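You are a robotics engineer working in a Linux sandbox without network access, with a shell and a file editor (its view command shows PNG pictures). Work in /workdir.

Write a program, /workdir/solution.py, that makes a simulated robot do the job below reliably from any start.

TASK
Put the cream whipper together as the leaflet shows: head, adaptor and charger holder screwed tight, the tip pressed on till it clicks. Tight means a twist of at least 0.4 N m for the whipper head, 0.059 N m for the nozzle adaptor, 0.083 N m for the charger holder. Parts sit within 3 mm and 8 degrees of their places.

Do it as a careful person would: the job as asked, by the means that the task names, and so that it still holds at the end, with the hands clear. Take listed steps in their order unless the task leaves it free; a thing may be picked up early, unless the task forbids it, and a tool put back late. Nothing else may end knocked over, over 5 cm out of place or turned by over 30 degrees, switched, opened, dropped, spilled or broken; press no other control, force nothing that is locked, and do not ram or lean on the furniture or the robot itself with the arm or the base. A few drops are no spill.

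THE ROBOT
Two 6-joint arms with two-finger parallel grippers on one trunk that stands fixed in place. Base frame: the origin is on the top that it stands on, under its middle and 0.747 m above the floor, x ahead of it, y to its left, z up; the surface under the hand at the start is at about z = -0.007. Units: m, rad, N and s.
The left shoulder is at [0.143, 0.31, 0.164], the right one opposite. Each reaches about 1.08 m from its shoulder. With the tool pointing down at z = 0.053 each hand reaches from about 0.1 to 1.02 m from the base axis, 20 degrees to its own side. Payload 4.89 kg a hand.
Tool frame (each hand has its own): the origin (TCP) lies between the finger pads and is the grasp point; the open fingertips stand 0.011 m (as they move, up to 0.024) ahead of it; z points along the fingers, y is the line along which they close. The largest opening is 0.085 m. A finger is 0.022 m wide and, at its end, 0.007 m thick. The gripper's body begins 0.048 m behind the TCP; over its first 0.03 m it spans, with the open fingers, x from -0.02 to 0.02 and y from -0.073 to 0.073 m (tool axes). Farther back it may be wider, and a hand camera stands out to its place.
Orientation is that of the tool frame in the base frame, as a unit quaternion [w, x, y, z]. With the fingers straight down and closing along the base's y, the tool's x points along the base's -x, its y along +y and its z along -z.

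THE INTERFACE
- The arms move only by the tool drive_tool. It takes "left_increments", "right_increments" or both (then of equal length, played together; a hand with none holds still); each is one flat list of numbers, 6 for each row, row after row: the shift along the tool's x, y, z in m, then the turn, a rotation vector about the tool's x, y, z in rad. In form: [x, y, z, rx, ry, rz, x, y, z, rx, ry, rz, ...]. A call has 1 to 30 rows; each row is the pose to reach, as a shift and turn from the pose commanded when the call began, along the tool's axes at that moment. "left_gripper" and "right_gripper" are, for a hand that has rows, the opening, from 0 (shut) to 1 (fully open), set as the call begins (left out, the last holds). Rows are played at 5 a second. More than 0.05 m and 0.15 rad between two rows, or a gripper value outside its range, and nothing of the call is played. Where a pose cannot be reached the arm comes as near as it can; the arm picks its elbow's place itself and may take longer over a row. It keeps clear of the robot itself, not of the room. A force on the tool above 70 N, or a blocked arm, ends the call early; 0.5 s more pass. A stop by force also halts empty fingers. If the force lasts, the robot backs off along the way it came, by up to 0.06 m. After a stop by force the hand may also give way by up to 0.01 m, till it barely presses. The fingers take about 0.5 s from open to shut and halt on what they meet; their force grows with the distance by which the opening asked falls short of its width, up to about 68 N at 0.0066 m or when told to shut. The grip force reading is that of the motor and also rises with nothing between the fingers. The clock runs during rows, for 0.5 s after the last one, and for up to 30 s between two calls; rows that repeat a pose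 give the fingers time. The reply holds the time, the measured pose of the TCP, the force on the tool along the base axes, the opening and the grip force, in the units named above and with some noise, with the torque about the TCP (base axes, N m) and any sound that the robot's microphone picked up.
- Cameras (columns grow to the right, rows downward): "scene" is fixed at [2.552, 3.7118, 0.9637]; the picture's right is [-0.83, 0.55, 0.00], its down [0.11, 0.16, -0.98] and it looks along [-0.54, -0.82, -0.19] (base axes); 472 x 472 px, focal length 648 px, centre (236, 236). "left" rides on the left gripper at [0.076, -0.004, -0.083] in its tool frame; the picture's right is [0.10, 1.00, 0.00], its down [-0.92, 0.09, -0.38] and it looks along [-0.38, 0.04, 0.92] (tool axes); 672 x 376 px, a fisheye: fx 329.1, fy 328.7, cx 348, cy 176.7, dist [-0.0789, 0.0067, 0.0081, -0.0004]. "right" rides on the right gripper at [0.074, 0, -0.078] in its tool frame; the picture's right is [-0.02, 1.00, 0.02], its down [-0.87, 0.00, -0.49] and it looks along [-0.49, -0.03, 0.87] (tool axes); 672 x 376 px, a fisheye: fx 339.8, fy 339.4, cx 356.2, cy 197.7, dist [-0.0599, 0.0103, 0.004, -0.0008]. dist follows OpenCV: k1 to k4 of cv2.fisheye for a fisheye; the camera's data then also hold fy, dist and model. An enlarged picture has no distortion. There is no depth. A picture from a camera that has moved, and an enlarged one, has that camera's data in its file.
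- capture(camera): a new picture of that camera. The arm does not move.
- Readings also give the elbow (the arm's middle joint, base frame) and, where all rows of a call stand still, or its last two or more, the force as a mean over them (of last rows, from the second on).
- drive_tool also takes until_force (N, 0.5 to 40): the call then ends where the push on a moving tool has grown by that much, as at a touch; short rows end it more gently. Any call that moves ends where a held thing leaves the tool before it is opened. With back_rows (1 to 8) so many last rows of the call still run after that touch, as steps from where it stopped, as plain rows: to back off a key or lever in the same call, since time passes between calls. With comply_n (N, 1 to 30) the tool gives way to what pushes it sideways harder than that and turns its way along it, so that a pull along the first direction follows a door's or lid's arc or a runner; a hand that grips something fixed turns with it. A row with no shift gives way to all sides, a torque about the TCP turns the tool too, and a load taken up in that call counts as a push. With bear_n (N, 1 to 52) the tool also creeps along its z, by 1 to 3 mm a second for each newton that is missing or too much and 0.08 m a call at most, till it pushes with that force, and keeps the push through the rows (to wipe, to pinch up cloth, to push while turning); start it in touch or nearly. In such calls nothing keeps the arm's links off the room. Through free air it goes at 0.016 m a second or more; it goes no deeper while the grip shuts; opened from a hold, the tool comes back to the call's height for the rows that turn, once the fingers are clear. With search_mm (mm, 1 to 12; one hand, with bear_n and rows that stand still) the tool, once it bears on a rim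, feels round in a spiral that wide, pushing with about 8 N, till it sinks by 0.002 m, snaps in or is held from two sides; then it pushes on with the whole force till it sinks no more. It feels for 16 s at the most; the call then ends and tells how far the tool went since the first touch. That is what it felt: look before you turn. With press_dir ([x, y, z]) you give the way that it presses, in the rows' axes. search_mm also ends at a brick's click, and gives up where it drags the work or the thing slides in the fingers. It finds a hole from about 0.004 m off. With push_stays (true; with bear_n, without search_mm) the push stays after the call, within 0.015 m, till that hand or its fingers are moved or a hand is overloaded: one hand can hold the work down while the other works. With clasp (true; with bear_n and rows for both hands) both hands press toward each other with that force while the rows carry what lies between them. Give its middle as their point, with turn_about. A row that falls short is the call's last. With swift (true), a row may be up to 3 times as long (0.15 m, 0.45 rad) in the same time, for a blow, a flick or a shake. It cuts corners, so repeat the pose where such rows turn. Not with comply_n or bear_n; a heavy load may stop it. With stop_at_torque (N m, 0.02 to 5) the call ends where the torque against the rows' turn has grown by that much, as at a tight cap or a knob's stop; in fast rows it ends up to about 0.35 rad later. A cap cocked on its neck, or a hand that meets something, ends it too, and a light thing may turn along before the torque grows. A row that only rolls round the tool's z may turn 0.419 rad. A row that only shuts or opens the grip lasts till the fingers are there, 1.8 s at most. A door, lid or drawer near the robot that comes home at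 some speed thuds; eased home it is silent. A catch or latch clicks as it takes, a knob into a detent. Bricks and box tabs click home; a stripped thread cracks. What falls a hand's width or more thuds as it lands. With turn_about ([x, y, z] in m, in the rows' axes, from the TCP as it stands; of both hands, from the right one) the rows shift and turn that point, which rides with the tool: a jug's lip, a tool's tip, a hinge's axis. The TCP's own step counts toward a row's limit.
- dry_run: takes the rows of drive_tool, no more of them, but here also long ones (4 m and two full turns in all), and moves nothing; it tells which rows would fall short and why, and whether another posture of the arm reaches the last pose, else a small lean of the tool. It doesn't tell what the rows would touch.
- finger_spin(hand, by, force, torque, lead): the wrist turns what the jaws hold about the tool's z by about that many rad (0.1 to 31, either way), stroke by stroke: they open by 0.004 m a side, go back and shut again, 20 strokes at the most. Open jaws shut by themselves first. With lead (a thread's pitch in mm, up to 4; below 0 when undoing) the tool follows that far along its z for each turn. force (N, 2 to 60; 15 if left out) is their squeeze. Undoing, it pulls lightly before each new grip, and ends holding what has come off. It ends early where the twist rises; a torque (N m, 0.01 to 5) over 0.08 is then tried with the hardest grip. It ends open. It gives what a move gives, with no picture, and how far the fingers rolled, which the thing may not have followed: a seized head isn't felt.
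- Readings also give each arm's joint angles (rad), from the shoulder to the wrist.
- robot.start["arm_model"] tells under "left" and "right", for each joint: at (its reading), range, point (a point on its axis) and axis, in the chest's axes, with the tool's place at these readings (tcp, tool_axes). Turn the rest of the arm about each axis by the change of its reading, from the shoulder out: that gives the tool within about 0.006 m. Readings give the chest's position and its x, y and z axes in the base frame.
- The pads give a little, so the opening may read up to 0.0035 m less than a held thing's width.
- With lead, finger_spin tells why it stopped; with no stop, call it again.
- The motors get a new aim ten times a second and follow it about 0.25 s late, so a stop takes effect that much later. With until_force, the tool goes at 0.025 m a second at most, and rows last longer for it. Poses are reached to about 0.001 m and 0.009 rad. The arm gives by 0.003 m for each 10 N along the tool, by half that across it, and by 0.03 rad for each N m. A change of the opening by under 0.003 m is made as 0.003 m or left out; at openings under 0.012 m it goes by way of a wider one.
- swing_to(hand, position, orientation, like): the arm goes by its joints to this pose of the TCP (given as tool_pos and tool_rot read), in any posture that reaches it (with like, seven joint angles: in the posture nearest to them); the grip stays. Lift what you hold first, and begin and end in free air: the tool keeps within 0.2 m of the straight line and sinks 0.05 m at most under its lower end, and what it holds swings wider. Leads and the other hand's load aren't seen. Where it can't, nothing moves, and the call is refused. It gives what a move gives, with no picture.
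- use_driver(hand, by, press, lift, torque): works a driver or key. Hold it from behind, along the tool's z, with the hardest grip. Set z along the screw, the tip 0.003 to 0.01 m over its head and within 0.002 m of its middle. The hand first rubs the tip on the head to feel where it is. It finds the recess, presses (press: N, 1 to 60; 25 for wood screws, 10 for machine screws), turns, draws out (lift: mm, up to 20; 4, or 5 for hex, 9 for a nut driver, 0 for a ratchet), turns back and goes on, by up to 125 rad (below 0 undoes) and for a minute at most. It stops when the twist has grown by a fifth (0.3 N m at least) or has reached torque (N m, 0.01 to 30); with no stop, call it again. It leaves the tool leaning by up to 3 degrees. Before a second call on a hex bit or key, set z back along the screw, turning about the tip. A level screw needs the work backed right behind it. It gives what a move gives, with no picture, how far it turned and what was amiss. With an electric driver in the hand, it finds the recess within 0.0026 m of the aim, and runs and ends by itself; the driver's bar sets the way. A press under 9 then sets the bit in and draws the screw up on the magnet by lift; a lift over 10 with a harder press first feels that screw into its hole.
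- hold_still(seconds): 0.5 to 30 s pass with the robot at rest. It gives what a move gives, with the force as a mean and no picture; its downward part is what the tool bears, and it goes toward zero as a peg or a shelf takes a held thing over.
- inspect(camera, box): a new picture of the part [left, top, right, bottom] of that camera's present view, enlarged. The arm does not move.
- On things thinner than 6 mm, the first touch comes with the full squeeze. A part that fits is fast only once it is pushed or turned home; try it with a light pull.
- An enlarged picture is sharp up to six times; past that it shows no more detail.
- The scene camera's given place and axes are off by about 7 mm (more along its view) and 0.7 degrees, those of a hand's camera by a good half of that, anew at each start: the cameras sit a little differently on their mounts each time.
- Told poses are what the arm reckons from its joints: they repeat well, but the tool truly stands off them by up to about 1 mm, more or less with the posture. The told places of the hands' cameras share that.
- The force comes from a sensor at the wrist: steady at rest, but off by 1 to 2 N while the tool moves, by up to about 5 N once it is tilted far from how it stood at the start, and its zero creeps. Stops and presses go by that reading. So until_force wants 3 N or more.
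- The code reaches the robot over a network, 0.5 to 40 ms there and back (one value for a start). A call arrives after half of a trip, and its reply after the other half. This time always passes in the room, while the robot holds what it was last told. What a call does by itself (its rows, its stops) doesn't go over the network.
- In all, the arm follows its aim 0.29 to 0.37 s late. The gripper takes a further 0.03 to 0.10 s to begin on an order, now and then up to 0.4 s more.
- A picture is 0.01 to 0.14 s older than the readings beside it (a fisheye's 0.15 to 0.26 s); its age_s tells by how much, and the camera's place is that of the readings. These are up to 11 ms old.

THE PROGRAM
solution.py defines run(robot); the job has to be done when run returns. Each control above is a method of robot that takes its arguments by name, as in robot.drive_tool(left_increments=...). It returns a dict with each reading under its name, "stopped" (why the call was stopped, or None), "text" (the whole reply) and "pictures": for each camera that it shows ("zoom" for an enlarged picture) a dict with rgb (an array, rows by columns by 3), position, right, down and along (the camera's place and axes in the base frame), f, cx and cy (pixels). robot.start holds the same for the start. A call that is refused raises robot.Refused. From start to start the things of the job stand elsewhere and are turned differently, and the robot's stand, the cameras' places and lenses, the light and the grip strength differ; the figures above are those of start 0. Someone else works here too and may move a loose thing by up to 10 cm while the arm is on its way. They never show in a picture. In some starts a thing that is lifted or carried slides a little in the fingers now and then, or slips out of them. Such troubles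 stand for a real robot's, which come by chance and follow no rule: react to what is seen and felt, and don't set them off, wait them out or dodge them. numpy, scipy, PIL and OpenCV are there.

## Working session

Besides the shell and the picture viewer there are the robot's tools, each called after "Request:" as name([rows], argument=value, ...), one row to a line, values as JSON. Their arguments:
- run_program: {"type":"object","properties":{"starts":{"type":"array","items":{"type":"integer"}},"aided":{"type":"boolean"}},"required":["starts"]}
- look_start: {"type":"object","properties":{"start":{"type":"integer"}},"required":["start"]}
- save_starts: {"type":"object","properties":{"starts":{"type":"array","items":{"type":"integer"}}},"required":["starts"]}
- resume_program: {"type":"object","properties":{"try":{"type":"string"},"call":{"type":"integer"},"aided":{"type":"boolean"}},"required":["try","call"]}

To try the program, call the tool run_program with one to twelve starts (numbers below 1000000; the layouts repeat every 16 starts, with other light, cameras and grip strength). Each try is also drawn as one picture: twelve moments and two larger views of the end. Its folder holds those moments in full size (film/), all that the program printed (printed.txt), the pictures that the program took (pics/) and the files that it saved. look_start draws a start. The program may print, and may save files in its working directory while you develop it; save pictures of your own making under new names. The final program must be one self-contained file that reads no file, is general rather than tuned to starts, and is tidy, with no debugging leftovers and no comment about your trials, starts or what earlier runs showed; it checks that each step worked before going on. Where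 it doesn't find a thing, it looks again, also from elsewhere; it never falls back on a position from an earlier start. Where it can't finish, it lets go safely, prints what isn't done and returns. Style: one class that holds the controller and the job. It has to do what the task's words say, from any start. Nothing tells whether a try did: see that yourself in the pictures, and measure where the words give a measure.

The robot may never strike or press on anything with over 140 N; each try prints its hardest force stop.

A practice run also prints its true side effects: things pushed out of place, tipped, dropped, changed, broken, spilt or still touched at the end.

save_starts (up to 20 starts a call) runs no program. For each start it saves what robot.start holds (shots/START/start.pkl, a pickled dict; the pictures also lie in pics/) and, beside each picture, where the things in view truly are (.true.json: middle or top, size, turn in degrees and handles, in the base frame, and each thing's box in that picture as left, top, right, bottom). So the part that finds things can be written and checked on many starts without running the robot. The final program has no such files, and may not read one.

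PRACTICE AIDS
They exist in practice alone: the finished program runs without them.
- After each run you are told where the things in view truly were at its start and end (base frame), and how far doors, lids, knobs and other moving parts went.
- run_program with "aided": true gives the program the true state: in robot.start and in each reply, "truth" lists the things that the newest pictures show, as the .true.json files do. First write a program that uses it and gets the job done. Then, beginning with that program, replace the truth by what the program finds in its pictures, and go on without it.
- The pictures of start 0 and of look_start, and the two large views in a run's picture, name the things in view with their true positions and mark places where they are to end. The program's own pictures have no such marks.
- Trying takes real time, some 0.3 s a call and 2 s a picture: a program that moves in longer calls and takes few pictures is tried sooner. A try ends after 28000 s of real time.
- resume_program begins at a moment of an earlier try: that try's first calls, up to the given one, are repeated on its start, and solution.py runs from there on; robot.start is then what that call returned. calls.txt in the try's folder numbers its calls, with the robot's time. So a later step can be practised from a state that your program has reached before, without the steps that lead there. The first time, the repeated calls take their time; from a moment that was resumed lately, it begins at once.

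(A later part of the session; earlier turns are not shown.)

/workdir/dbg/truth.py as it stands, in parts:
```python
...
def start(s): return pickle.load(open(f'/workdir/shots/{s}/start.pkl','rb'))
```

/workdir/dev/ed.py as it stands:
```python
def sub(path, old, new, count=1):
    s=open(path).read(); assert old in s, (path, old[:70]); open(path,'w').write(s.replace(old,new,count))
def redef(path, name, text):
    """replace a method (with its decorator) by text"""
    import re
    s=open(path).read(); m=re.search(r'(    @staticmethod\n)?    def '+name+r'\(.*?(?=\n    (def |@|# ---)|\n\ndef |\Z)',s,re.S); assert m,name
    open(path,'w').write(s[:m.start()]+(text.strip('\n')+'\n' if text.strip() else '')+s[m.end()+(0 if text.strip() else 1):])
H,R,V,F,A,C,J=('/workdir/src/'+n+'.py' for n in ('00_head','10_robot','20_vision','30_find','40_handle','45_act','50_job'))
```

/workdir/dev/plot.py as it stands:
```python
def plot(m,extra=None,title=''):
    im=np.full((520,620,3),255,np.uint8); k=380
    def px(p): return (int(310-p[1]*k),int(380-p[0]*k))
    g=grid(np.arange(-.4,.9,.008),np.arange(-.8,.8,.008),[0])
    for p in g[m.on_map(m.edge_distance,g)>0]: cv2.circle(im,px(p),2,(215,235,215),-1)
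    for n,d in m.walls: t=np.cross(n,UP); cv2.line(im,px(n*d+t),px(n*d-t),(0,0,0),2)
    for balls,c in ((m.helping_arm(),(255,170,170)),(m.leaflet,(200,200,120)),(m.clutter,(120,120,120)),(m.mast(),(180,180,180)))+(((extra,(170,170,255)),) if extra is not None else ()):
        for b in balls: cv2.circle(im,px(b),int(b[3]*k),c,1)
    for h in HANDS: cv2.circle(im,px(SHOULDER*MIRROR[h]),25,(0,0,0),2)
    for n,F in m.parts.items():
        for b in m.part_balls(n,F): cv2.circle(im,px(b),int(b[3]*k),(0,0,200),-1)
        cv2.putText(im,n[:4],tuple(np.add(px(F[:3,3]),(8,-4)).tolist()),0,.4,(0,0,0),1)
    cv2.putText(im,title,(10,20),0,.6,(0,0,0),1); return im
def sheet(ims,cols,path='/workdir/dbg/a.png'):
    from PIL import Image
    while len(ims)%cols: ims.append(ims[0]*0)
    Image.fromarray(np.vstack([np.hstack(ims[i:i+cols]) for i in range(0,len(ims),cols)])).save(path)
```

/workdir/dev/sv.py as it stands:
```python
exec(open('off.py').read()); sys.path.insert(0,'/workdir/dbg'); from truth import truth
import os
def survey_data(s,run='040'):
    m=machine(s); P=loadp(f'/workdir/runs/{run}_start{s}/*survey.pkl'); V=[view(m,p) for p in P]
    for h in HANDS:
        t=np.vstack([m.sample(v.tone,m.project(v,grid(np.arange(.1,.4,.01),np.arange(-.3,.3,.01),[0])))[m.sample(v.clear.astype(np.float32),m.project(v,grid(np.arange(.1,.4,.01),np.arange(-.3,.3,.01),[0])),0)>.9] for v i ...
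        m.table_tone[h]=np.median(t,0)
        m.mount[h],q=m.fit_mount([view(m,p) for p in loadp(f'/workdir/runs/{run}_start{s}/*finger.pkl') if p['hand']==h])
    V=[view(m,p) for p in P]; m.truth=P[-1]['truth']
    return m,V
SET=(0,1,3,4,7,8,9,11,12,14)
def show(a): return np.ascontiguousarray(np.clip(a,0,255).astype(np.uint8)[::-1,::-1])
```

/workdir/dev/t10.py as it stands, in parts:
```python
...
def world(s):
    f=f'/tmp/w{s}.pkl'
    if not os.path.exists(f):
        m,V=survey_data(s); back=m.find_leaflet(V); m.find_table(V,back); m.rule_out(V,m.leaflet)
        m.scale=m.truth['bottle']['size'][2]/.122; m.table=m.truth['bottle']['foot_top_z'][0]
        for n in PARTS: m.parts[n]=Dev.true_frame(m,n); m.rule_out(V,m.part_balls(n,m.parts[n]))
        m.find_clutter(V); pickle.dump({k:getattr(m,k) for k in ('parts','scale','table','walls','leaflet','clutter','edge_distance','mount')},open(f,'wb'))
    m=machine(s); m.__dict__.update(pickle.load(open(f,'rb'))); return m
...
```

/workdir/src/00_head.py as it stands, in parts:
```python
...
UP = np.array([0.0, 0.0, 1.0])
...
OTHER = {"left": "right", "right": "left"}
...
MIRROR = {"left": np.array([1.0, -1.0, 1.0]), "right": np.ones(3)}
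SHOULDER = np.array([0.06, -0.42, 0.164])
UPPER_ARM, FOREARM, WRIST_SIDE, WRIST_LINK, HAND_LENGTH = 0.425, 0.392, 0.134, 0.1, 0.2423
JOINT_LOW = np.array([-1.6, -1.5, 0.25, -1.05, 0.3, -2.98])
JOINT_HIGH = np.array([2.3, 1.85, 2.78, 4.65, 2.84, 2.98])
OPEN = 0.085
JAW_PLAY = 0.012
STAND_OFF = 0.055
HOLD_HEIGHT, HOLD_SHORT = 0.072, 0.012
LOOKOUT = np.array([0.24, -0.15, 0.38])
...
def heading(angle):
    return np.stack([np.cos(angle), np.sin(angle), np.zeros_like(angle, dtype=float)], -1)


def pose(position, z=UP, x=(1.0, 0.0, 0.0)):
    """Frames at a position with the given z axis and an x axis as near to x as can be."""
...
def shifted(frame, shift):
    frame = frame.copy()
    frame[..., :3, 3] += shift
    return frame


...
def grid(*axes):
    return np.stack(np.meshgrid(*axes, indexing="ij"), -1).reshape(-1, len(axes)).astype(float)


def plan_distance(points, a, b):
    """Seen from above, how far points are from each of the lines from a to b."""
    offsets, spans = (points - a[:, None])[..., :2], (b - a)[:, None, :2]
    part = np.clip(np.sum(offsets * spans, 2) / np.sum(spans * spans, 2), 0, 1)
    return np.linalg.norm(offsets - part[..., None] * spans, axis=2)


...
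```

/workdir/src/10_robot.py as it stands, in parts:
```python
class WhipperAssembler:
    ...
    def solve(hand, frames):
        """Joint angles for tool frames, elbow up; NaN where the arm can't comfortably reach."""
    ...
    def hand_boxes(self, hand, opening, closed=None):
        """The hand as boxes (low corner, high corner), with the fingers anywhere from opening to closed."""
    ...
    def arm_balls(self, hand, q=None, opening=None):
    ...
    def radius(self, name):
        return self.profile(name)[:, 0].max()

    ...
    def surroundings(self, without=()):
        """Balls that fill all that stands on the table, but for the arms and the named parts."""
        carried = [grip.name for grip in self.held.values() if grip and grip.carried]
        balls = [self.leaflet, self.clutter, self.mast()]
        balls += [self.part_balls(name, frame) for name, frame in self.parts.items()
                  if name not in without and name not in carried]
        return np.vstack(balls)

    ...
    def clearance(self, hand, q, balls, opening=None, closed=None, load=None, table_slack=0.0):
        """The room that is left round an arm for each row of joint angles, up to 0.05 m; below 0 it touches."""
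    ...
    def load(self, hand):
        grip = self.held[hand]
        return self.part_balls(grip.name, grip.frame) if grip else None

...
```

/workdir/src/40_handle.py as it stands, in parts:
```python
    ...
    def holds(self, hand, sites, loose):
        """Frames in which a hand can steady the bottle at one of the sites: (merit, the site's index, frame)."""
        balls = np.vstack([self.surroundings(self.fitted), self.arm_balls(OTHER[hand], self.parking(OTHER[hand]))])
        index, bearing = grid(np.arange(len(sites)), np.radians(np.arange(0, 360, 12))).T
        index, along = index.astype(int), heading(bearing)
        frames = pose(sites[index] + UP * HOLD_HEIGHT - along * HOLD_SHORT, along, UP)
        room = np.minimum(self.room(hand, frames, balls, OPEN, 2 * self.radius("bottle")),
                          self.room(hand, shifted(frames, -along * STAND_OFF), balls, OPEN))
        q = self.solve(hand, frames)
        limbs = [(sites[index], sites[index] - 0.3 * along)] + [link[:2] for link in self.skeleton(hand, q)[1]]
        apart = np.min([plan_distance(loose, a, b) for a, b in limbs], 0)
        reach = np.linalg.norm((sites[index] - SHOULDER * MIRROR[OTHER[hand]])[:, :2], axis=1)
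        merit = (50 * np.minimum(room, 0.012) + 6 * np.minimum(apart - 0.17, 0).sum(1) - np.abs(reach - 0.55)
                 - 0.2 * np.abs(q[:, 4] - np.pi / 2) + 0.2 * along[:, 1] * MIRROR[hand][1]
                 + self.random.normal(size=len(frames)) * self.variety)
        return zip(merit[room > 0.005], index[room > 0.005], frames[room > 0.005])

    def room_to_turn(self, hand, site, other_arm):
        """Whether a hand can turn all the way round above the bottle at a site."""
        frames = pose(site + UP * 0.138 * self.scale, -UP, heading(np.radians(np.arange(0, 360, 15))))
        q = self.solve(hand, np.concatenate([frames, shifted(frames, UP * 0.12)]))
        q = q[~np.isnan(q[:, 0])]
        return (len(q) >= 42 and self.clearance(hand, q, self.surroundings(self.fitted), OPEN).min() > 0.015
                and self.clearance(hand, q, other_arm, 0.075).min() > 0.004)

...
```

View /workdir/dbg/a.png

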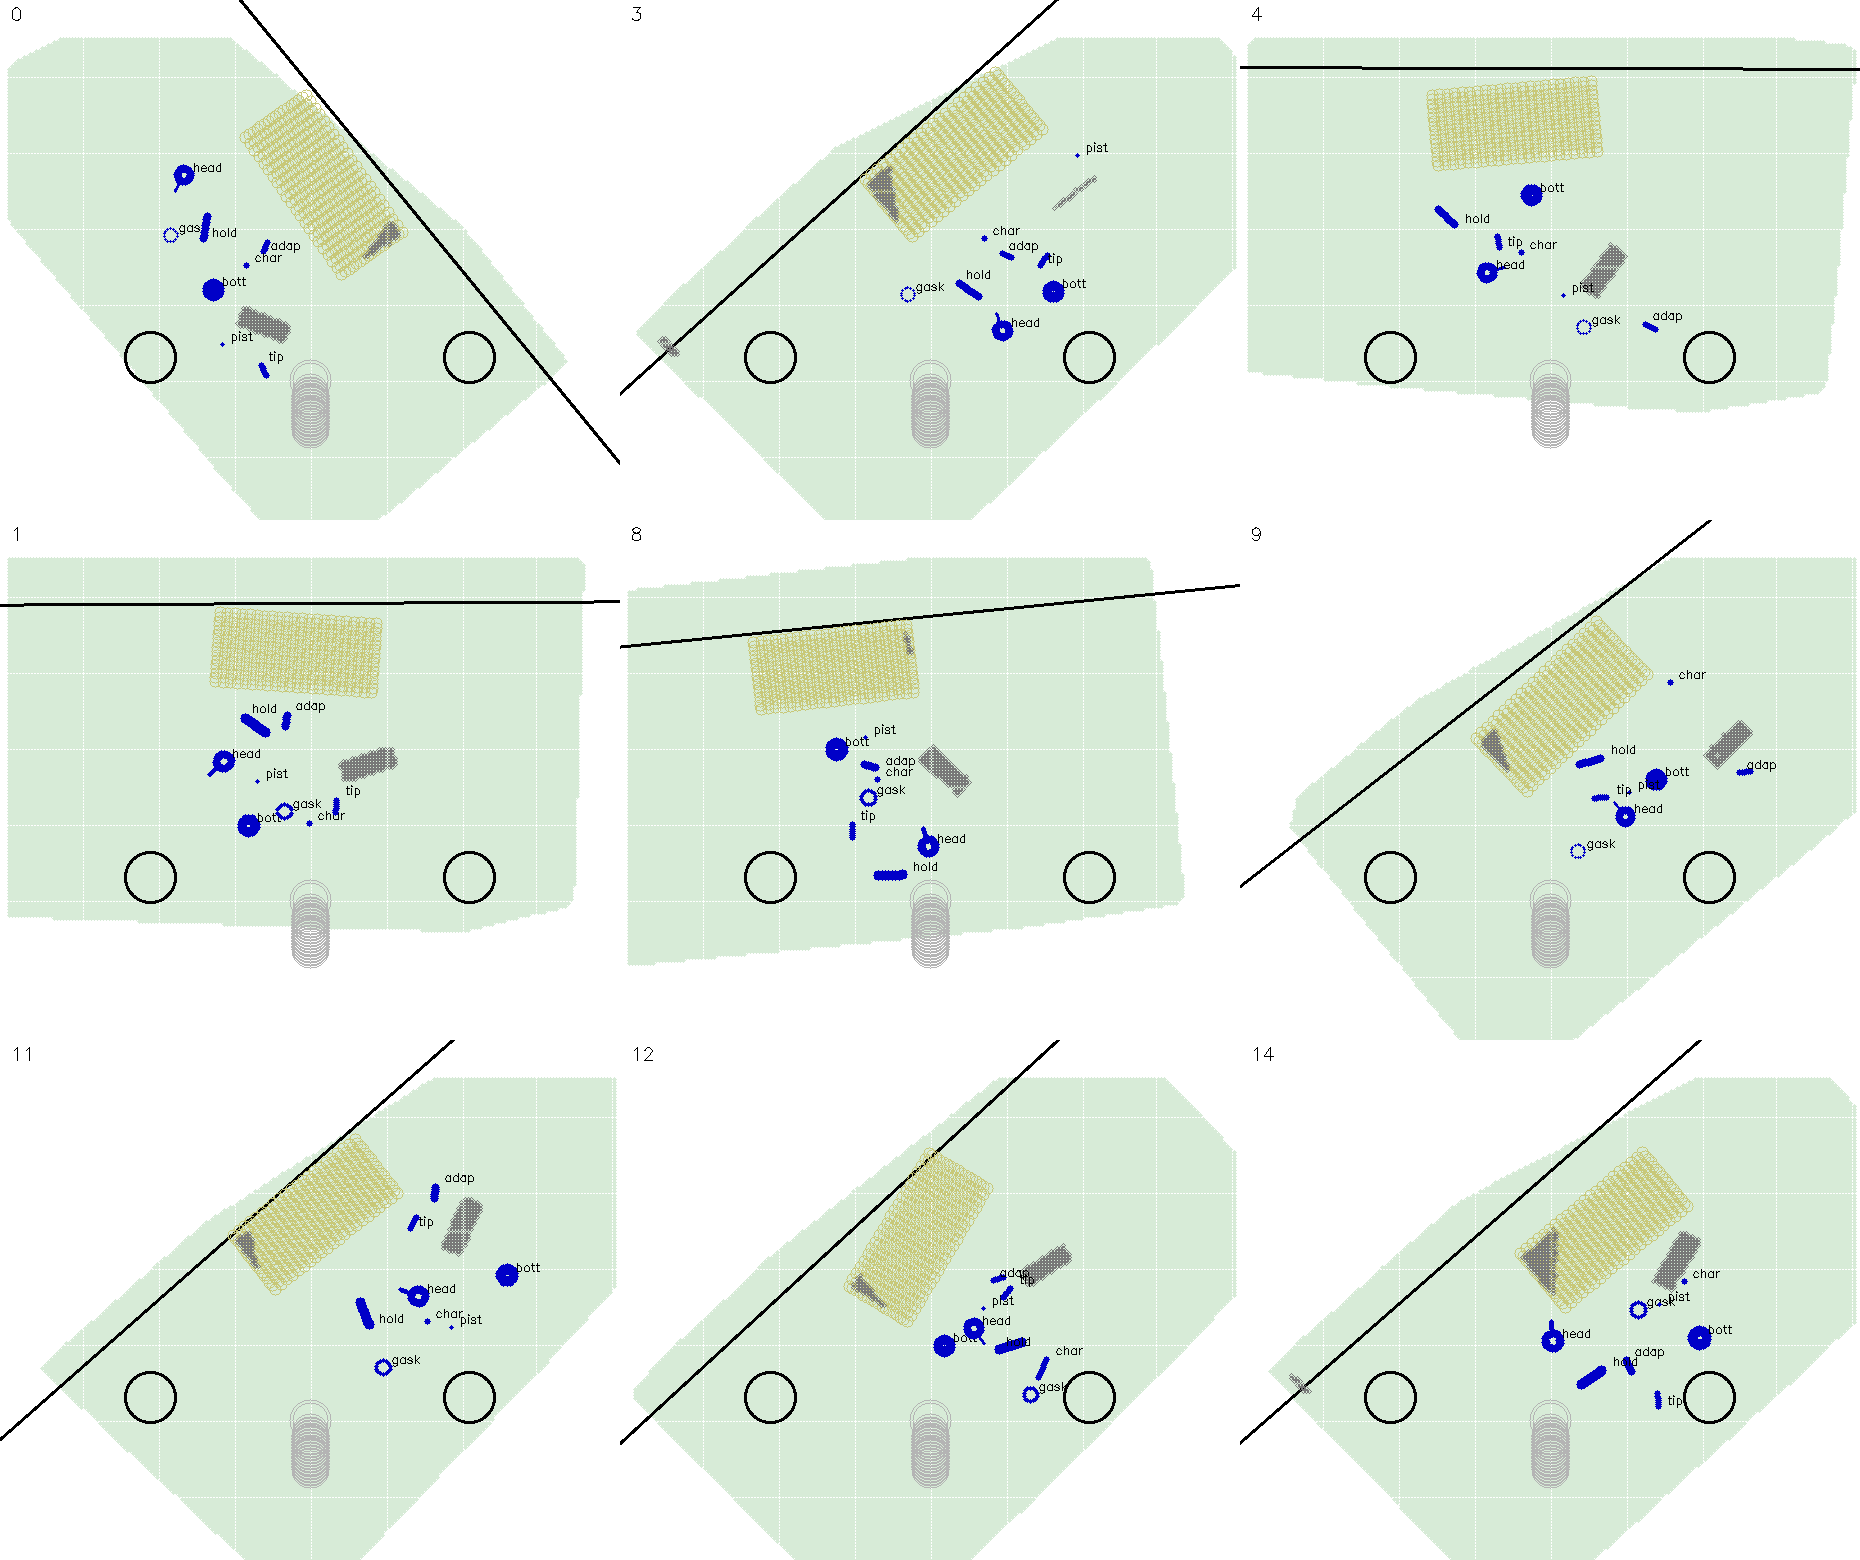

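```bash
cd /workdir/dev && python3 - <<'EOF'
exec(open('/workdir/dev/ed.py').read())
sub(H,"np.sum(offsets * spans, 2) / np.sum(spans * spans, 2), 0, 1)","np.sum(offsets * spans, 2) / (np.sum(spans * spans, 2) + 1e-12), 0, 1)")
EOF
timeout 550 python3 t10.py 0 3 4 1 8 9 11 12 14; python3 -c "
from PIL import Image; i=Image.open('/workdir/dbg/a.png'); i.resize((1240,1040),Image.LANCZOS).save('/workdir/dbg/a.png')"
```

```text
0 True left [ 0.59   0.245 -0.007] [0.237 0.254] [-0.1045 -0.9945] 14s
   no grips {'left': [], 'right': []}
    gasket NONE | head NONE | piston NONE | adaptor 15/75 | charger 0/0 | holder 30/60 | tip NONE
3 True right [ 0.485 -0.21  -0.001] [ 0.232 -0.325] [-0.6691  0.7431] 9s
   no grips {'left': [], 'right': []}
    gasket 0/0 | head NONE | piston NONE | adaptor NONE | charger 0/0 | holder 15/75 | tip NONE
4 True right [ 0.38  -0.35  -0.002] [0.486 0.048] [0.309  0.9511] 26s
   no grips {'left': [], 'right': []}
    gasket 0/0 | head 0/0 | piston 45/45 | adaptor NONE | charger 0/0 | holder 30/60 | tip 15/75
1 True right [ 0.45  -0.105 -0.003] [0.195 0.161] [-0.309   0.9511] 6s
   no grips {'left': [], 'right': []}
    gasket 0/0 | head 0/0 | piston 45/45 | adaptor 15/75 | charger 0/0 | holder 15/75 | tip 0/90
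8 True left [ 0.38   0.35  -0.004] [0.396 0.245] [ 0.5   -0.866] 7s
   no grips {'left': [], 'right': []}
    gasket 0/0 | head 0/0 | piston 45/45 | adaptor 15/75 | charger 0/0 | holder 15/75 | tip 15/75
9 True left [ 0.17   0.07  -0.003] [ 0.316 -0.28 ] [-0.309  -0.9511] 4s
   no grips {'left': [], 'right': []}
    gasket 0/0 | head 0/0 | piston 45/45 | adaptor 0/90 | charger 30/30 | holder 15/105 | tip 0/90
11 True right [ 0.415 -0.175 -0.001] [ 0.381 -0.519] [0.1045 0.9945] 17s
   no grips {'left': [], 'right': []}
    gasket NONE | head NONE | piston 30/30 | adaptor 15/75 | charger 15/15 | holder 15/75 | tip 15/75
12 True right [ 0.52  -0.28  -0.008] [ 0.195 -0.038] [-0.1045  0.9945] 11s
   no grips {'left': [], 'right': ['charger']}
    gasket NONE | head 0/0 | piston 45/45 | adaptor 15/75 | charger NONE | holder NONE | tip 15/75
14 True right [ 0.205 -0.105 -0.008] [ 0.216 -0.394] [-0.309   0.9511] 6s
   no grips {'left': [], 'right': ['tip']}
    gasket NONE | head 0/0 | piston NONE | adaptor NONE | charger 30/30 | holder 0/90 | tip NONE
```

View /workdir/dbg/a.png

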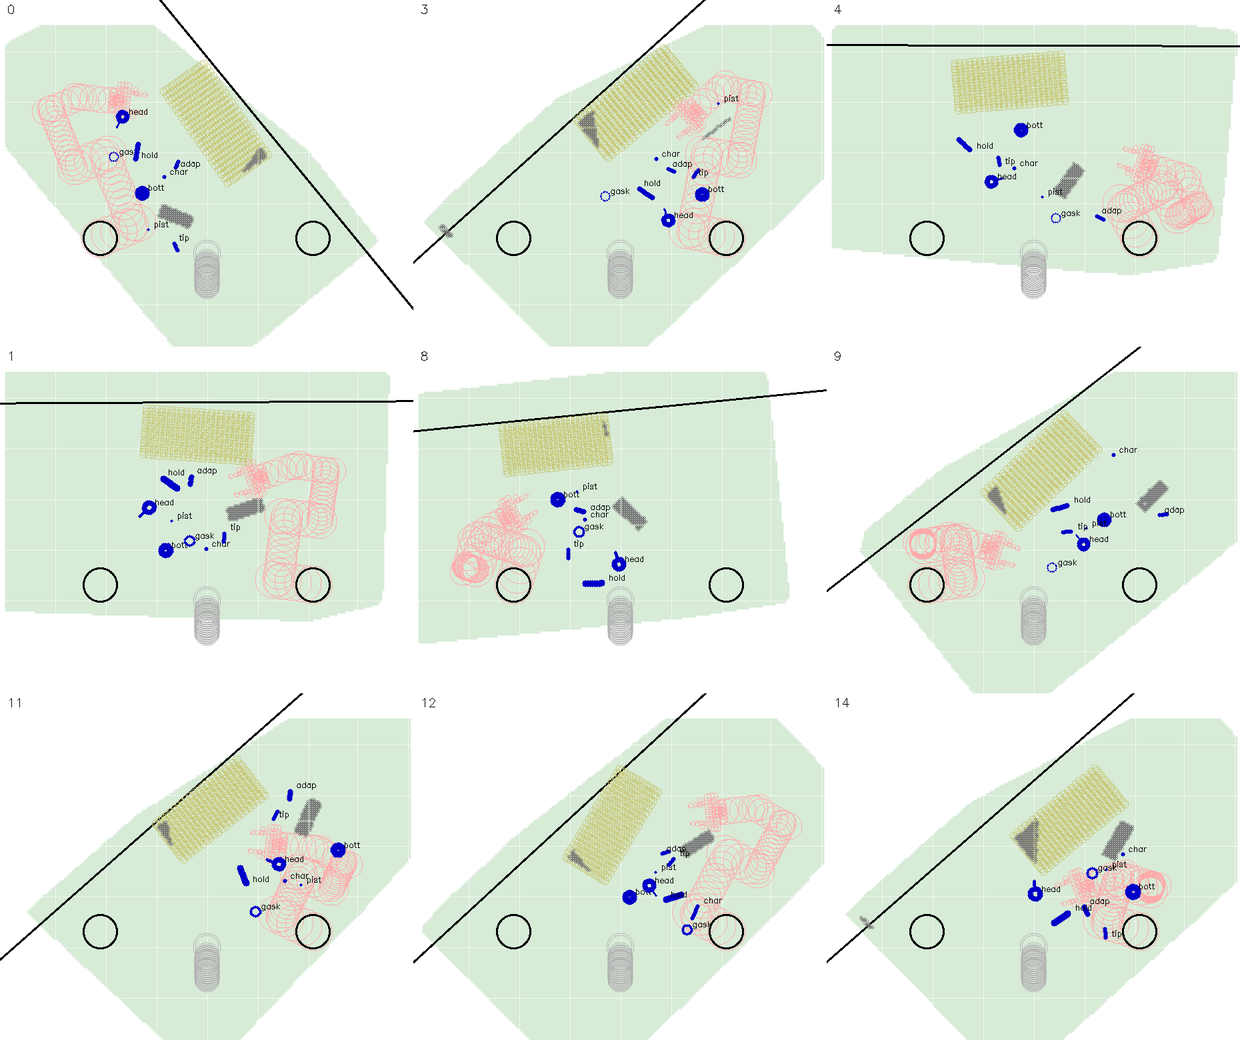

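```bash
cd /workdir/dev && cat > t11.py <<'EOF'
__name__='x'; exec(open('t10.py').read())
for s,hand in ((0,'right'),(3,'left'),(11,'left'),(12,'left'),(14,'left')):
    m=world(s); balls=m.surroundings(m.fitted)
    spots=grid(np.arange(0.0,.5,.025),np.arange(-.3,.3,.025),[m.table]); low=balls[balls[:,2]<.3]
    room=(np.linalg.norm(spots[:,None,:2]-low[:,:2],axis=2)-low[:,3]).min(1); sites=spots[room>.055]
    ok=np.array([m.room_to_turn(OTHER[hand],p,np.array([[9,9,9,.01]])) for p in sites]); sites=sites[ok]
    print(s,'wall',m.walls,len(sites))
    for tilt,h,up in ((0,.072,1),(.14,.062,1),(.28,.05,1),(.42,.075,-1),(.6,.07,-1)):
        i,b=grid(np.arange(len(sites)),np.radians(np.arange(0,360,12))).T; i=i.astype(int); al=heading(b)*np.cos(tilt)-UP*np.sin(tilt)
        fr=pose(sites[i]+UP*h-al*.012,al,UP*up); out=[]
        for w in (m.walls,[]):
            W=m.walls; m.walls=w
            r=np.minimum(m.room(hand,fr,balls,OPEN,.06),m.room(hand,shifted(fr,-al*.055),balls,OPEN)); m.walls=W
            g=np.nonzero(r>.005)[0]; g2=[j for j in g[np.argsort(-r[g])][:30] if m.room_to_turn(OTHER[hand],sites[i[j]],m.arm_balls(hand,m.solve(hand,fr[j]),.06))]
            out.append((len(g),len(g2),[(sites[i[j],:2].round(2).tolist(),int(np.degrees(b[j])),int(r[j]*1e3)) for j in g2[:2]]))
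        print('  ',tilt,out)
EOF
python3 t11.py
```

```text
0 wall [(array([ 0.6333, -0.7739,  0.    ]), np.float64(0.4931551611877083))] 130
   0 [(118, 0, []), (277, 4, [([0.12, -0.1], 132, 15), ([0.15, -0.07], 119, 15)])]
   0.14 [(190, 0, []), (326, 0, [])]
   0.28 [(272, 0, []), (388, 0, [])]
   0.42 [(281, 0, []), (307, 0, [])]
   0.6 [(727, 0, []), (767, 0, [])]
3 wall [(array([0.7422, 0.6701, 0.    ]), np.float64(0.5214514964002483))] 146
   0 [(123, 0, []), (544, 6, [([0.12, 0.05], 239, 15), ([0.12, 0.08], 216, 15)])]
   0.14 [(290, 0, []), (712, 7, [([0.32, 0.18], 252, 20), ([0.32, 0.15], 264, 20)])]
   0.28 [(395, 0, []), (800, 0, [])]
   0.42 [(528, 0, []), (740, 0, [])]
   0.6 [(1133, 0, []), (1393, 0, [])]
11 wall [(array([0.7497, 0.6618, 0.    ]), np.float64(0.5020819648970171))] 180
   0 [(204, 0, []), (509, 7, [([0.15, 0.0], 228, 15), ([0.12, 0.05], 239, 15)])]
   0.14 [(414, 0, []), (724, 5, [([0.3, 0.18], 239, 20), ([0.3, 0.18], 264, 20)])]
   0.28 [(606, 0, []), (908, 0, [])]
   0.42 [(702, 0, []), (918, 0, [])]
   0.6 [(1421, 0, []), (1733, 0, [])]
12 wall [(array([0.7353, 0.6778, 0.    ]), np.float64(0.5096941541242658))] 116
   0 [(44, 0, []), (176, 1, [([0.1, 0.08], 228, 15)])]
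   0.14 [(124, 0, []), (233, 0, [])]
   0.28 [(182, 0, []), (270, 0, [])]
   0.42 [(238, 0, []), (251, 0, [])]
   0.6 [(615, 0, []), (631, 0, [])]
14 wall [(array([0.7522, 0.6589, 0.    ]), np.float64(0.4935057909552837))] 110
   0 [(35, 2, [([0.0, -0.17], 144, 8), ([0.0, -0.2], 156, 6)]), (559, 5, [([0.32, 0.18], 276, 15), ([0.22, 0.1], 228, 15)])]
   0.14 [(90, 0, []), (582, 0, [])]
   0.28 [(154, 0, []), (604, 0, [])]
   0.42 [(196, 3, [([0.02, -0.17], 144, 10), ([0.02, -0.2], 156, 10)]), (397, 11, [([0.28, 0.08], 228, 10), ([0.3, 0.18], 216, 10)])]
   0.6 [(525, 0, []), (783, 0, [])]
```

```bash
cd /workdir/dev && cat > t11.py <<'EOF'
__name__='x'; exec(open('t10.py').read())
for s,hand in ((0,'right'),(3,'left'),(11,'left'),(12,'left'),(14,'left')):
    m=world(s); balls=m.surroundings(m.fitted)
    spots=grid(np.arange(0.0,.5,.025),np.arange(-.3,.3,.025),[m.table]); low=balls[balls[:,2]<.3]
    room=(np.linalg.norm(spots[:,None,:2]-low[:,:2],axis=2)-low[:,3]).min(1); sites=spots[room>.055]
    ok=np.array([m.room_to_turn(OTHER[hand],p,np.array([[9,9,9,.01]])) for p in sites]); sites=sites[ok]
    print(s,'wall',m.walls,len(sites))
    def tr(site,arm):
        frames = pose(site + UP * 0.138 * m.scale, -UP, heading(np.radians(np.arange(0, 360, 30))))
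        q = m.solve(OTHER[hand], np.concatenate([frames, shifted(frames, UP * 0.12)])); q = q[~np.isnan(q[:, 0])]
        return m.clearance(OTHER[hand], q, arm, 0.075).min()
    for tilt,h,up in ((0,.072,1),(.14,.055,1),(.28,.04,1),(.42,.07,-1),(.6,.05,-1)):
        i,b=grid(np.arange(len(sites)),np.radians(np.arange(0,360,12))).T; i=i.astype(int); al=heading(b)*np.cos(tilt)-UP*np.sin(tilt)
        fr=pose(sites[i]+UP*h-al*.012,al,UP*up); out=[]
        for so in (.055,0):
            r=np.minimum(m.room(hand,fr,balls,OPEN,.06),m.room(hand,shifted(fr,-al*so),balls,OPEN))
            g=np.nonzero(r>.005)[0]; g=np.random.default_rng(0).permutation(g)[:150]; t=np.array([tr(sites[i[j]],m.arm_balls(hand,m.solve(hand,fr[j]),.06)) for j in g])
            out.append((len(g),int((t>.004).sum()),[(sites[i[g[k]],:2].round(2).tolist(),int(np.degrees(b[g[k]])),int(r[g[k]]*1e3),int(t[k]*1e3)) for k in np.argsort(-t)[:2]]))
        print('  ',tilt,out)
EOF
python3 t11.py
```

```text
0 wall [(array([ 0.6333, -0.7739,  0.    ]), np.float64(0.4931551611877083))] 130
   0 [(118, 0, [([0.08, -0.27], 348, 5, -23), ([0.05, -0.27], 348, 9, -24)]), (150, 0, [([0.02, -0.27], 0, 12, -22), ([0.08, -0.27], 348, 5, -23)])]
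   0.14 [(150, 0, [([0.05, -0.27], 348, 5, -42), ([0.08, -0.27], 336, 8, -42)]), (150, 0, [([0.18, 0.0], 216, 10, -44), ([0.02, -0.27], 348, 13, -45)])]
   0.28 [(150, 0, [([0.22, 0.0], 216, 10, -23), ([0.2, 0.0], 216, 9, -26)]), (150, 0, [([0.12, -0.02], 119, 5, -7), ([0.2, 0.03], 216, 6, -13)])]
   0.42 [(150, 0, [([0.25, 0.13], 59, 5, 0), ([0.28, 0.08], 59, 5, 0)]), (150, 0, [([0.25, 0.1], 59, 5, 0), ([0.25, 0.05], 59, 5, 0)])]
   0.6 [(150, 0, [([0.25, 0.1], 59, 12, -3), ([0.48, 0.2], 0, 8, -3)]), (150, 0, [([0.38, 0.2], 180, 5, -3), ([0.28, 0.05], 59, 12, -3)])]
3 wall [(array([0.7422, 0.6701, 0.    ]), np.float64(0.5214514964002483))] 146
   0 [(123, 0, [([0.05, 0.28], 12, 6, -32), ([0.02, 0.28], 12, 14, -39)]), (150, 6, [([0.1, 0.08], 239, 15, 22), ([0.12, 0.03], 239, 6, 22)])]
   0.14 [(150, 1, [([0.1, -0.07], 216, 5, 8), ([0.15, -0.1], 144, 7, -40)]), (150, 9, [([0.2, -0.25], 180, 7, 9), ([0.12, 0.08], 239, 13, 9)])]
   0.28 [(150, 0, [([0.12, 0.03], 239, 12, -7), ([0.15, -0.07], 228, 11, -7)]), (150, 0, [([0.22, -0.27], 180, 8, -7), ([0.15, 0.13], 239, 8, -7)])]
   0.42 [(150, 0, [([0.2, -0.25], 180, 9, 0), ([0.12, -0.07], 239, 5, 0)]), (150, 0, [([0.15, 0.0], 180, 9, 0), ([0.32, 0.1], 0, 9, 0)])]
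   0.6 [(150, 0, [([0.25, -0.22], 300, 14, -3), ([0.15, -0.1], 180, 14, -3)]), (150, 0, [([0.3, 0.13], 0, 14, -3), ([0.25, -0.2], 180, 14, -3)])]
11 wall [(array([0.7497, 0.6618, 0.    ]), np.float64(0.5020819648970171))] 180
   0 [(150, 2, [([0.0, -0.2], 180, 5, 19), ([0.02, -0.2], 180, 5, 15)]), (150, 3, [([0.0, -0.2], 180, 5, 19), ([0.05, -0.15], 168, 5, 19)])]
   0.14 [(150, 2, [([0.0, -0.2], 168, 5, 6), ([0.05, -0.15], 192, 13, 5)]), (150, 5, [([0.1, -0.07], 216, 10, 6), ([0.12, -0.05], 168, 5, 6)])]
   0.28 [(150, 0, [([0.0, -0.17], 168, 5, -3), ([0.12, 0.0], 239, 9, -3)]), (150, 0, [([0.12, -0.02], 168, 7, -3), ([0.0, -0.17], 168, 5, -3)])]
   0.42 [(150, 60, [([0.05, -0.15], 180, 9, 5), ([0.05, -0.17], 180, 9, 5)]), (150, 65, [([0.2, -0.1], 180, 6, 5), ([0.35, -0.05], 300, 7, 5)])]
   0.6 [(150, 0, [([0.38, -0.1], 0, 13, -2), ([0.18, -0.07], 180, 13, -2)]), (150, 0, [([0.1, -0.1], 180, 13, -2), ([0.35, -0.05], 0, 13, -2)])]
12 wall [(array([0.7353, 0.6778, 0.    ]), np.float64(0.5096941541242658))] 116
   0 [(44, 0, [([0.05, -0.17], 144, 6, -1), ([0.08, 0.28], 12, 5, -29)]), (97, 1, [([0.0, -0.17], 144, 5, 7), ([0.02, -0.17], 144, 11, 3)])]
   0.14 [(82, 0, [([0.02, -0.17], 144, 10, 2), ([0.05, -0.17], 144, 8, 2)]), (129, 0, [([0.12, 0.03], 239, 13, 3), ([0.0, -0.17], 180, 7, 3)])]
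   0.28 [(122, 0, [([0.08, -0.17], 132, 10, -6), ([0.0, -0.17], 192, 12, -6)]), (150, 0, [([0.08, -0.17], 132, 10, -6), ([0.02, -0.15], 192, 7, -6)])]
   0.42 [(150, 0, [([0.12, 0.0], 239, 10, 2), ([0.08, -0.12], 239, 5, 2)]), (150, 0, [([0.12, 0.0], 239, 10, 2), ([0.12, -0.12], 239, 10, 2)])]
   0.6 [(150, 0, [([0.3, -0.3], 300, 8, -2), ([0.15, -0.1], 180, 7, -2)]), (150, 0, [([0.15, -0.07], 239, 11, -2), ([0.18, -0.02], 300, 13, -2)])]
14 wall [(array([0.7522, 0.6589, 0.    ]), np.float64(0.4935057909552837))] 110
   0 [(35, 2, [([0.0, -0.2], 156, 6, 17), ([0.0, -0.17], 144, 8, 4)]), (93, 4, [([0.0, -0.17], 180, 5, 18), ([0.0, -0.2], 156, 10, 17)])]
   0.14 [(65, 3, [([0.0, -0.17], 144, 7, 5), ([0.02, -0.2], 144, 13, 5)]), (130, 3, [([0.0, -0.17], 144, 7, 5), ([0.02, -0.2], 144, 13, 5)])]
   0.28 [(131, 0, [([0.05, -0.17], 144, 7, 0), ([0.02, -0.2], 144, 12, 0)]), (150, 0, [([0.0, -0.17], 180, 6, 0), ([0.05, -0.17], 144, 7, 0)])]
   0.42 [(150, 17, [([0.22, -0.15], 300, 5, 12), ([0.2, -0.12], 300, 5, 12)]), (150, 18, [([0.05, -0.15], 180, 5, 12), ([0.15, 0.1], 239, 5, 12)])]
   0.6 [(150, 0, [([0.2, -0.1], 300, 9, -2), ([0.28, 0.1], 0, 9, -2)]), (150, 0, [([0.05, -0.15], 180, 9, -2), ([0.2, -0.12], 300, 9, -2)])]
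```

```bash
cd /workdir/dev && cat > t11.py <<'EOF'
__name__='x'; exec(open('t10.py').read())
for s,hand in ((0,'right'),(3,'left'),(12,'left'),(14,'left')):
    m=world(s); balls=m.surroundings(m.fitted); print(s,m.scale,m.mount[hand][:3,3],m.hand_boxes(hand,.06)[-1].ravel())
    spots=grid(np.arange(0.1,.5,.025),np.arange(-.3,.3,.025),[m.table]); low=balls[balls[:,2]<.3]
    room=(np.linalg.norm(spots[:,None,:2]-low[:,:2],axis=2)-low[:,3]).min(1); sites=spots[room>.055]
    ok=np.array([m.room_to_turn(OTHER[hand],p,np.array([[9,9,9,.01]])) for p in sites]); sites=sites[ok]
    def tr(site,arm):
        frames = pose(site + UP * (0.1174 * m.scale+.0195), -UP, heading(np.radians(np.arange(0, 360, 30))))
        q = m.solve(OTHER[hand], np.concatenate([frames, shifted(frames, UP * 0.12)])); q = q[~np.isnan(q[:, 0])]
        return m.clearance(OTHER[hand], q, arm, 2*m.radius('head')+JAW_PLAY,2*m.radius('head')).min()
    for tilt,h,up in ((.07,.066,1),(.2,.088,-1),(.3,.076,-1),(.36,.069,-1),(.42,.062,-1),(.5,.052,-1),(.6,.04,-1),(.7,.03,-1)):
        i,b=grid(np.arange(len(sites)),np.radians(np.arange(0,360,12))).T; i=i.astype(int); al=heading(b)*np.cos(tilt)-UP*np.sin(tilt)
        fr=pose(sites[i]+UP*h-al*.012,al,UP*up); out=[]
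        for so in (.04,):
            r=np.minimum(m.room(hand,fr,balls,OPEN,.06),m.room(hand,shifted(fr,-al*so),balls,OPEN))
            g=np.nonzero((r>.003)&(al[:,1]*MIRROR[hand][1]>.3))[0]; n=len(g); g=np.random.default_rng(0).permutation(g)[:60]; t=np.array([tr(sites[i[j]],m.arm_balls(hand,m.solve(hand,fr[j]),.06)) for j in g])
            out.append((n,int((t>.004).sum()),[(sites[i[g[k]],:2].round(2).tolist(),int(np.degrees(b[g[k]])),int(r[g[k]]*1e3),int(t[k]*1e3)) for k in np.argsort(-t)[:3]]))
        print('  ',tilt,out)
EOF
python3 t11.py; ls ../runs/029_start18/film | head -20
```

```text
0 1.0081967213114753 [ 0.0791  0.0031 -0.0787] [ 0.0689 -0.0144 -0.1107  0.1049  0.0216 -0.0747]
   0.07 [(0, 0, [])]
   0.2 [(0, 0, [])]
   0.3 [(0, 0, [])]
   0.36 [(0, 0, [])]
   0.42 [(0, 0, [])]
   0.5 [(0, 0, [])]
   0.6 [(0, 0, [])]
   0.7 [(112, 0, [([0.27, 0.03], 36, 5, -8), ([0.27, 0.03], 24, 5, -8), ([0.25, 0.0], 24, 5, -8)])]
3 1.0081967213114753 [ 0.0841  0.0019 -0.088 ] [ 0.0732 -0.0169 -0.1203  0.1092  0.0191 -0.0843]
   0.07 [(1, 1, [([0.1, -0.07], 216, 7, 14)])]
   0.2 [(0, 0, [])]
   0.3 [(0, 0, [])]
   0.36 [(0, 0, [])]
   0.42 [(0, 0, [])]
   0.5 [(0, 0, [])]
   0.6 [(155, 0, [([0.35, -0.05], 300, 4, 1), ([0.37, -0.07], 300, 4, 1), ([0.2, -0.02], 239, 4, 1)])]
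   0.7 [(192, 0, [([0.15, 0.0], 204, 8, -8), ([0.42, -0.25], 324, 8, -8), ([0.15, -0.1], 216, 8, -8)])]
12 1.0245901639344261 [ 0.0795 -0.0038 -0.0813] [ 0.0695 -0.0224 -0.1132  0.1055  0.0136 -0.0772]
   0.07 [(0, 0, [])]
   0.2 [(0, 0, [])]
   0.3 [(0, 0, [])]
   0.36 [(0, 0, [])]
   0.42 [(0, 0, [])]
   0.5 [(0, 0, [])]
   0.6 [(57, 0, [([0.3, -0.3], 300, 3, 1), ([0.15, -0.1], 239, 3, 1), ([0.1, -0.1], 239, 3, 1)])]
   0.7 [(72, 0, [([0.15, -0.1], 276, 6, -8), ([0.15, -0.07], 264, 6, -8), ([0.12, -0.15], 264, 6, -8)])]
14 1.1147540983606559 [ 0.0863  0.0011 -0.0816] [ 0.0749 -0.0179 -0.1142  0.1109  0.0181 -0.0782]
   0.07 [(0, 0, [])]
   0.2 [(0, 0, [])]
   0.3 [(0, 0, [])]
   0.36 [(0, 0, [])]
   0.42 [(0, 0, [])]
   0.5 [(0, 0, [])]
   0.6 [(0, 0, [])]
   0.7 [(26, 0, [([0.25, -0.1], 324, 3, -10), ([0.22, -0.1], 264, 3, -10), ([0.1, 0.1], 216, 3, -10)])]
00_418s.png
01_418s.png
02_443s.png
03_443s.png
04_468s.png
05_468s.png
06_494s.png
07_494s.png
08_524s.png
09_524s.png
10_526s.png
11_526s.png
```

```bash
cd /workdir/dev && python3 - <<'EOF'
import pickle
s=pickle.load(open('/workdir/shots/0/start.pkl','rb'))
for h in ('left','right'):
    m=s['arm_model'][h]
    print(h, m.keys() if isinstance(m,dict) else type(m))
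    for j in m['joints']: print('  ',j)
EOF
grep -l swing_to e*.py
```

```text
left dict_keys(['at', 'range', 'point', 'axis', 'slides', 'tcp', 'tool_axes'])Traceback (most recent call last):
  File "<stdin>", line 6, in <module>
KeyError: 'joints'
```

```bash
cd /workdir/dev && python3 - <<'EOF'
import pickle
s=pickle.load(open('/workdir/shots/0/start.pkl','rb'))
for h in ('left','right'):
    m=s['arm_model'][h]; print(h,m['at'],m['range'])
EOF
```

```text
left [-0.64507, -0.40177, 0.0, 1.95756, 1.55544, 1.57045, -0.64368] [[-2.96706, 2.96706], [-1.65806, 1.95477], [0.0, 0.0], [0.03491, 2.86234], [-1.15192, 4.76475], [-2.96706, 2.96706], [-3.05433, 3.05433]]
right [0.74735, 0.17628, 0.0, 1.46119, 1.63782, 1.56853, 0.747] [[-2.96706, 2.96706], [-1.65806, 1.95477], [0.0, 0.0], [0.03491, 2.86234], [-1.15192, 4.76475], [-2.96706, 2.96706], [-3.05433, 3.05433]]
```

View /workdir/runs/029_start18/film/08_524s.png

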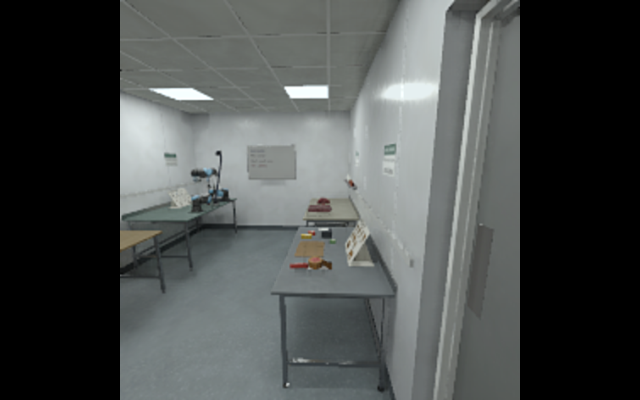

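```bash
cd /workdir/dev && python3 - <<'EOF'
exec(open('/workdir/dev/ed.py').read())
redef(R,'solve','''
    @staticmethod
    def solve(hand, frames):
        """Joint angles for tool frames; NaN where the arm can't comfortably reach.

        The elbow is up, and so is the wrist: it is flipped for a level tool that points away from the shoulder.
        """
        frames = np.reshape(frames, (-1, 4, 4))
        x, z, position = (frames[:, :3, column] * MIRROR[hand] for column in (0, 2, 3))
        centre = position - HAND_LENGTH * z - SHOULDER
        radius = np.hypot(centre[:, 0], centre[:, 1])
        with np.errstate(invalid="ignore"):
            base = np.arctan2(centre[:, 1], centre[:, 0]) - np.arcsin(WRIST_SIDE / radius)
            ahead, side = heading(base), heading(base + np.pi / 2)
            flip = np.where((np.sum(z * ahead, 1) > 0) & (np.abs(z[:, 2] + HOLD_LEAN) < 0.02), -1, 1)
            pitch = np.arctan2(-flip * np.sum(z * ahead, 1), -flip * z[:, 2])
            link = np.cos(pitch)[:, None] * ahead - np.sin(pitch)[:, None] * UP
            wrist = centre - WRIST_LINK * link
            out, up = np.sum(wrist * ahead, 1), wrist[:, 2]
            elbow = np.arccos((out ** 2 + up ** 2 - UPPER_ARM ** 2 - FOREARM ** 2) / (2 * UPPER_ARM * FOREARM))
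            lift = np.arctan2(out, up) - np.arctan2(FOREARM * np.sin(elbow), UPPER_ARM + FOREARM * np.cos(elbow))
            bend = flip * np.arccos(np.sum(z * side, 1))
            roll = np.arctan2(-np.sum(x * np.cross(z, link), 1), -np.sum(x * link, 1))
            q = np.column_stack([base, lift, elbow, lift + elbow - pitch, np.abs(bend), roll])
            reached = np.all((q >= JOINT_LOW) & (q <= JOINT_HIGH), 1) & (radius > 0.17)
        q[:, 4] = bend
        return np.where(reached[:, None], q, np.nan)
''')
sub(H,'HOLD_HEIGHT, HOLD_SHORT = 0.072, 0.012','HOLD_HEIGHT, HOLD_SHORT, HOLD_LEAN = 0.072, 0.012, 0.0')
sub(A,"np.abs(q[:, 4] - np.pi / 2) + 0.2 * along","np.abs(np.abs(q[:, 4]) - np.pi / 2) + 0.2 * along")
EOF
timeout 550 python3 t10.py 0 3 4 1 8 9 11 12 14; python3 -c "
from PIL import Image; i=Image.open('/workdir/dbg/a.png'); i.resize((1240,1040),Image.LANCZOS).save('/workdir/dbg/a.png')"
```

```text
0 True right [ 0.205 -0.035 -0.007] [0.237 0.254] [0.809  0.5878] 5s
   no grips {'left': [], 'right': []}
    gasket 0/0 | head 0/0 | piston 45/45 | adaptor 15/75 | charger 0/0 | holder 30/60 | tip 15/105
3 True left [ 0.345  0.14  -0.001] [ 0.232 -0.325] [ 0.9781 -0.2079] 11s
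   no grips {'left': [], 'right': []}
    gasket 0/0 | head NONE | piston 45/45 | adaptor 0/90 | charger 0/0 | holder 0/90 | tip 15/75
4 True left [ 0.17   0.07  -0.002] [0.486 0.048] [ 0.809  -0.5878] 23s
   no grips {'left': [], 'right': []}
    gasket 0/0 | head 0/0 | piston 45/45 | adaptor 15/105 | charger 0/0 | holder 15/75 | tip 0/90
1 True right [ 0.45  -0.105 -0.003] [0.195 0.161] [-0.309   0.9511] 8s
   no grips {'left': [], 'right': []}
    gasket 0/0 | head 0/0 | piston 45/45 | adaptor 15/75 | charger 0/0 | holder 15/75 | tip 0/90
8 True left [ 0.38   0.35  -0.004] [0.396 0.245] [ 0.5   -0.866] 14s
   no grips {'left': [], 'right': []}
    gasket 0/0 | head 0/0 | piston 45/45 | adaptor 15/75 | charger 0/0 | holder 15/75 | tip 15/75
9 True left [ 0.205  0.035 -0.003] [ 0.316 -0.28 ] [ 0.809  -0.5878] 5s
   no grips {'left': [], 'right': []}
    gasket 0/0 | head 0/0 | piston 45/45 | adaptor 0/90 | charger 30/30 | holder 15/105 | tip 15/75
11 True left [ 0.275  0.035 -0.001] [ 0.381 -0.519] [ 0.809  -0.5878] 15s
   no grips {'left': [], 'right': []}
    gasket NONE | head 0/0 | piston 45/45 | adaptor 0/90 | charger 15/15 | holder 30/60 | tip 15/75
12 True left [ 0.135 -0.105 -0.008] [ 0.195 -0.038] [-0.1045 -0.9945] 13s
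   no grips {'left': [], 'right': ['charger']}
    gasket NONE | head 0/0 | piston 45/45 | adaptor 0/90 | charger NONE | holder 15/105 | tip 15/75
14 True left [ 0.275  0.07  -0.008] [ 0.216 -0.394] [ 0.9135 -0.4067] 7s
   no grips {'left': [], 'right': ['tip']}
    gasket 0/0 | head NONE | piston 45/45 | adaptor NONE | charger 0/0 | holder 15/75 | tip NONE
```

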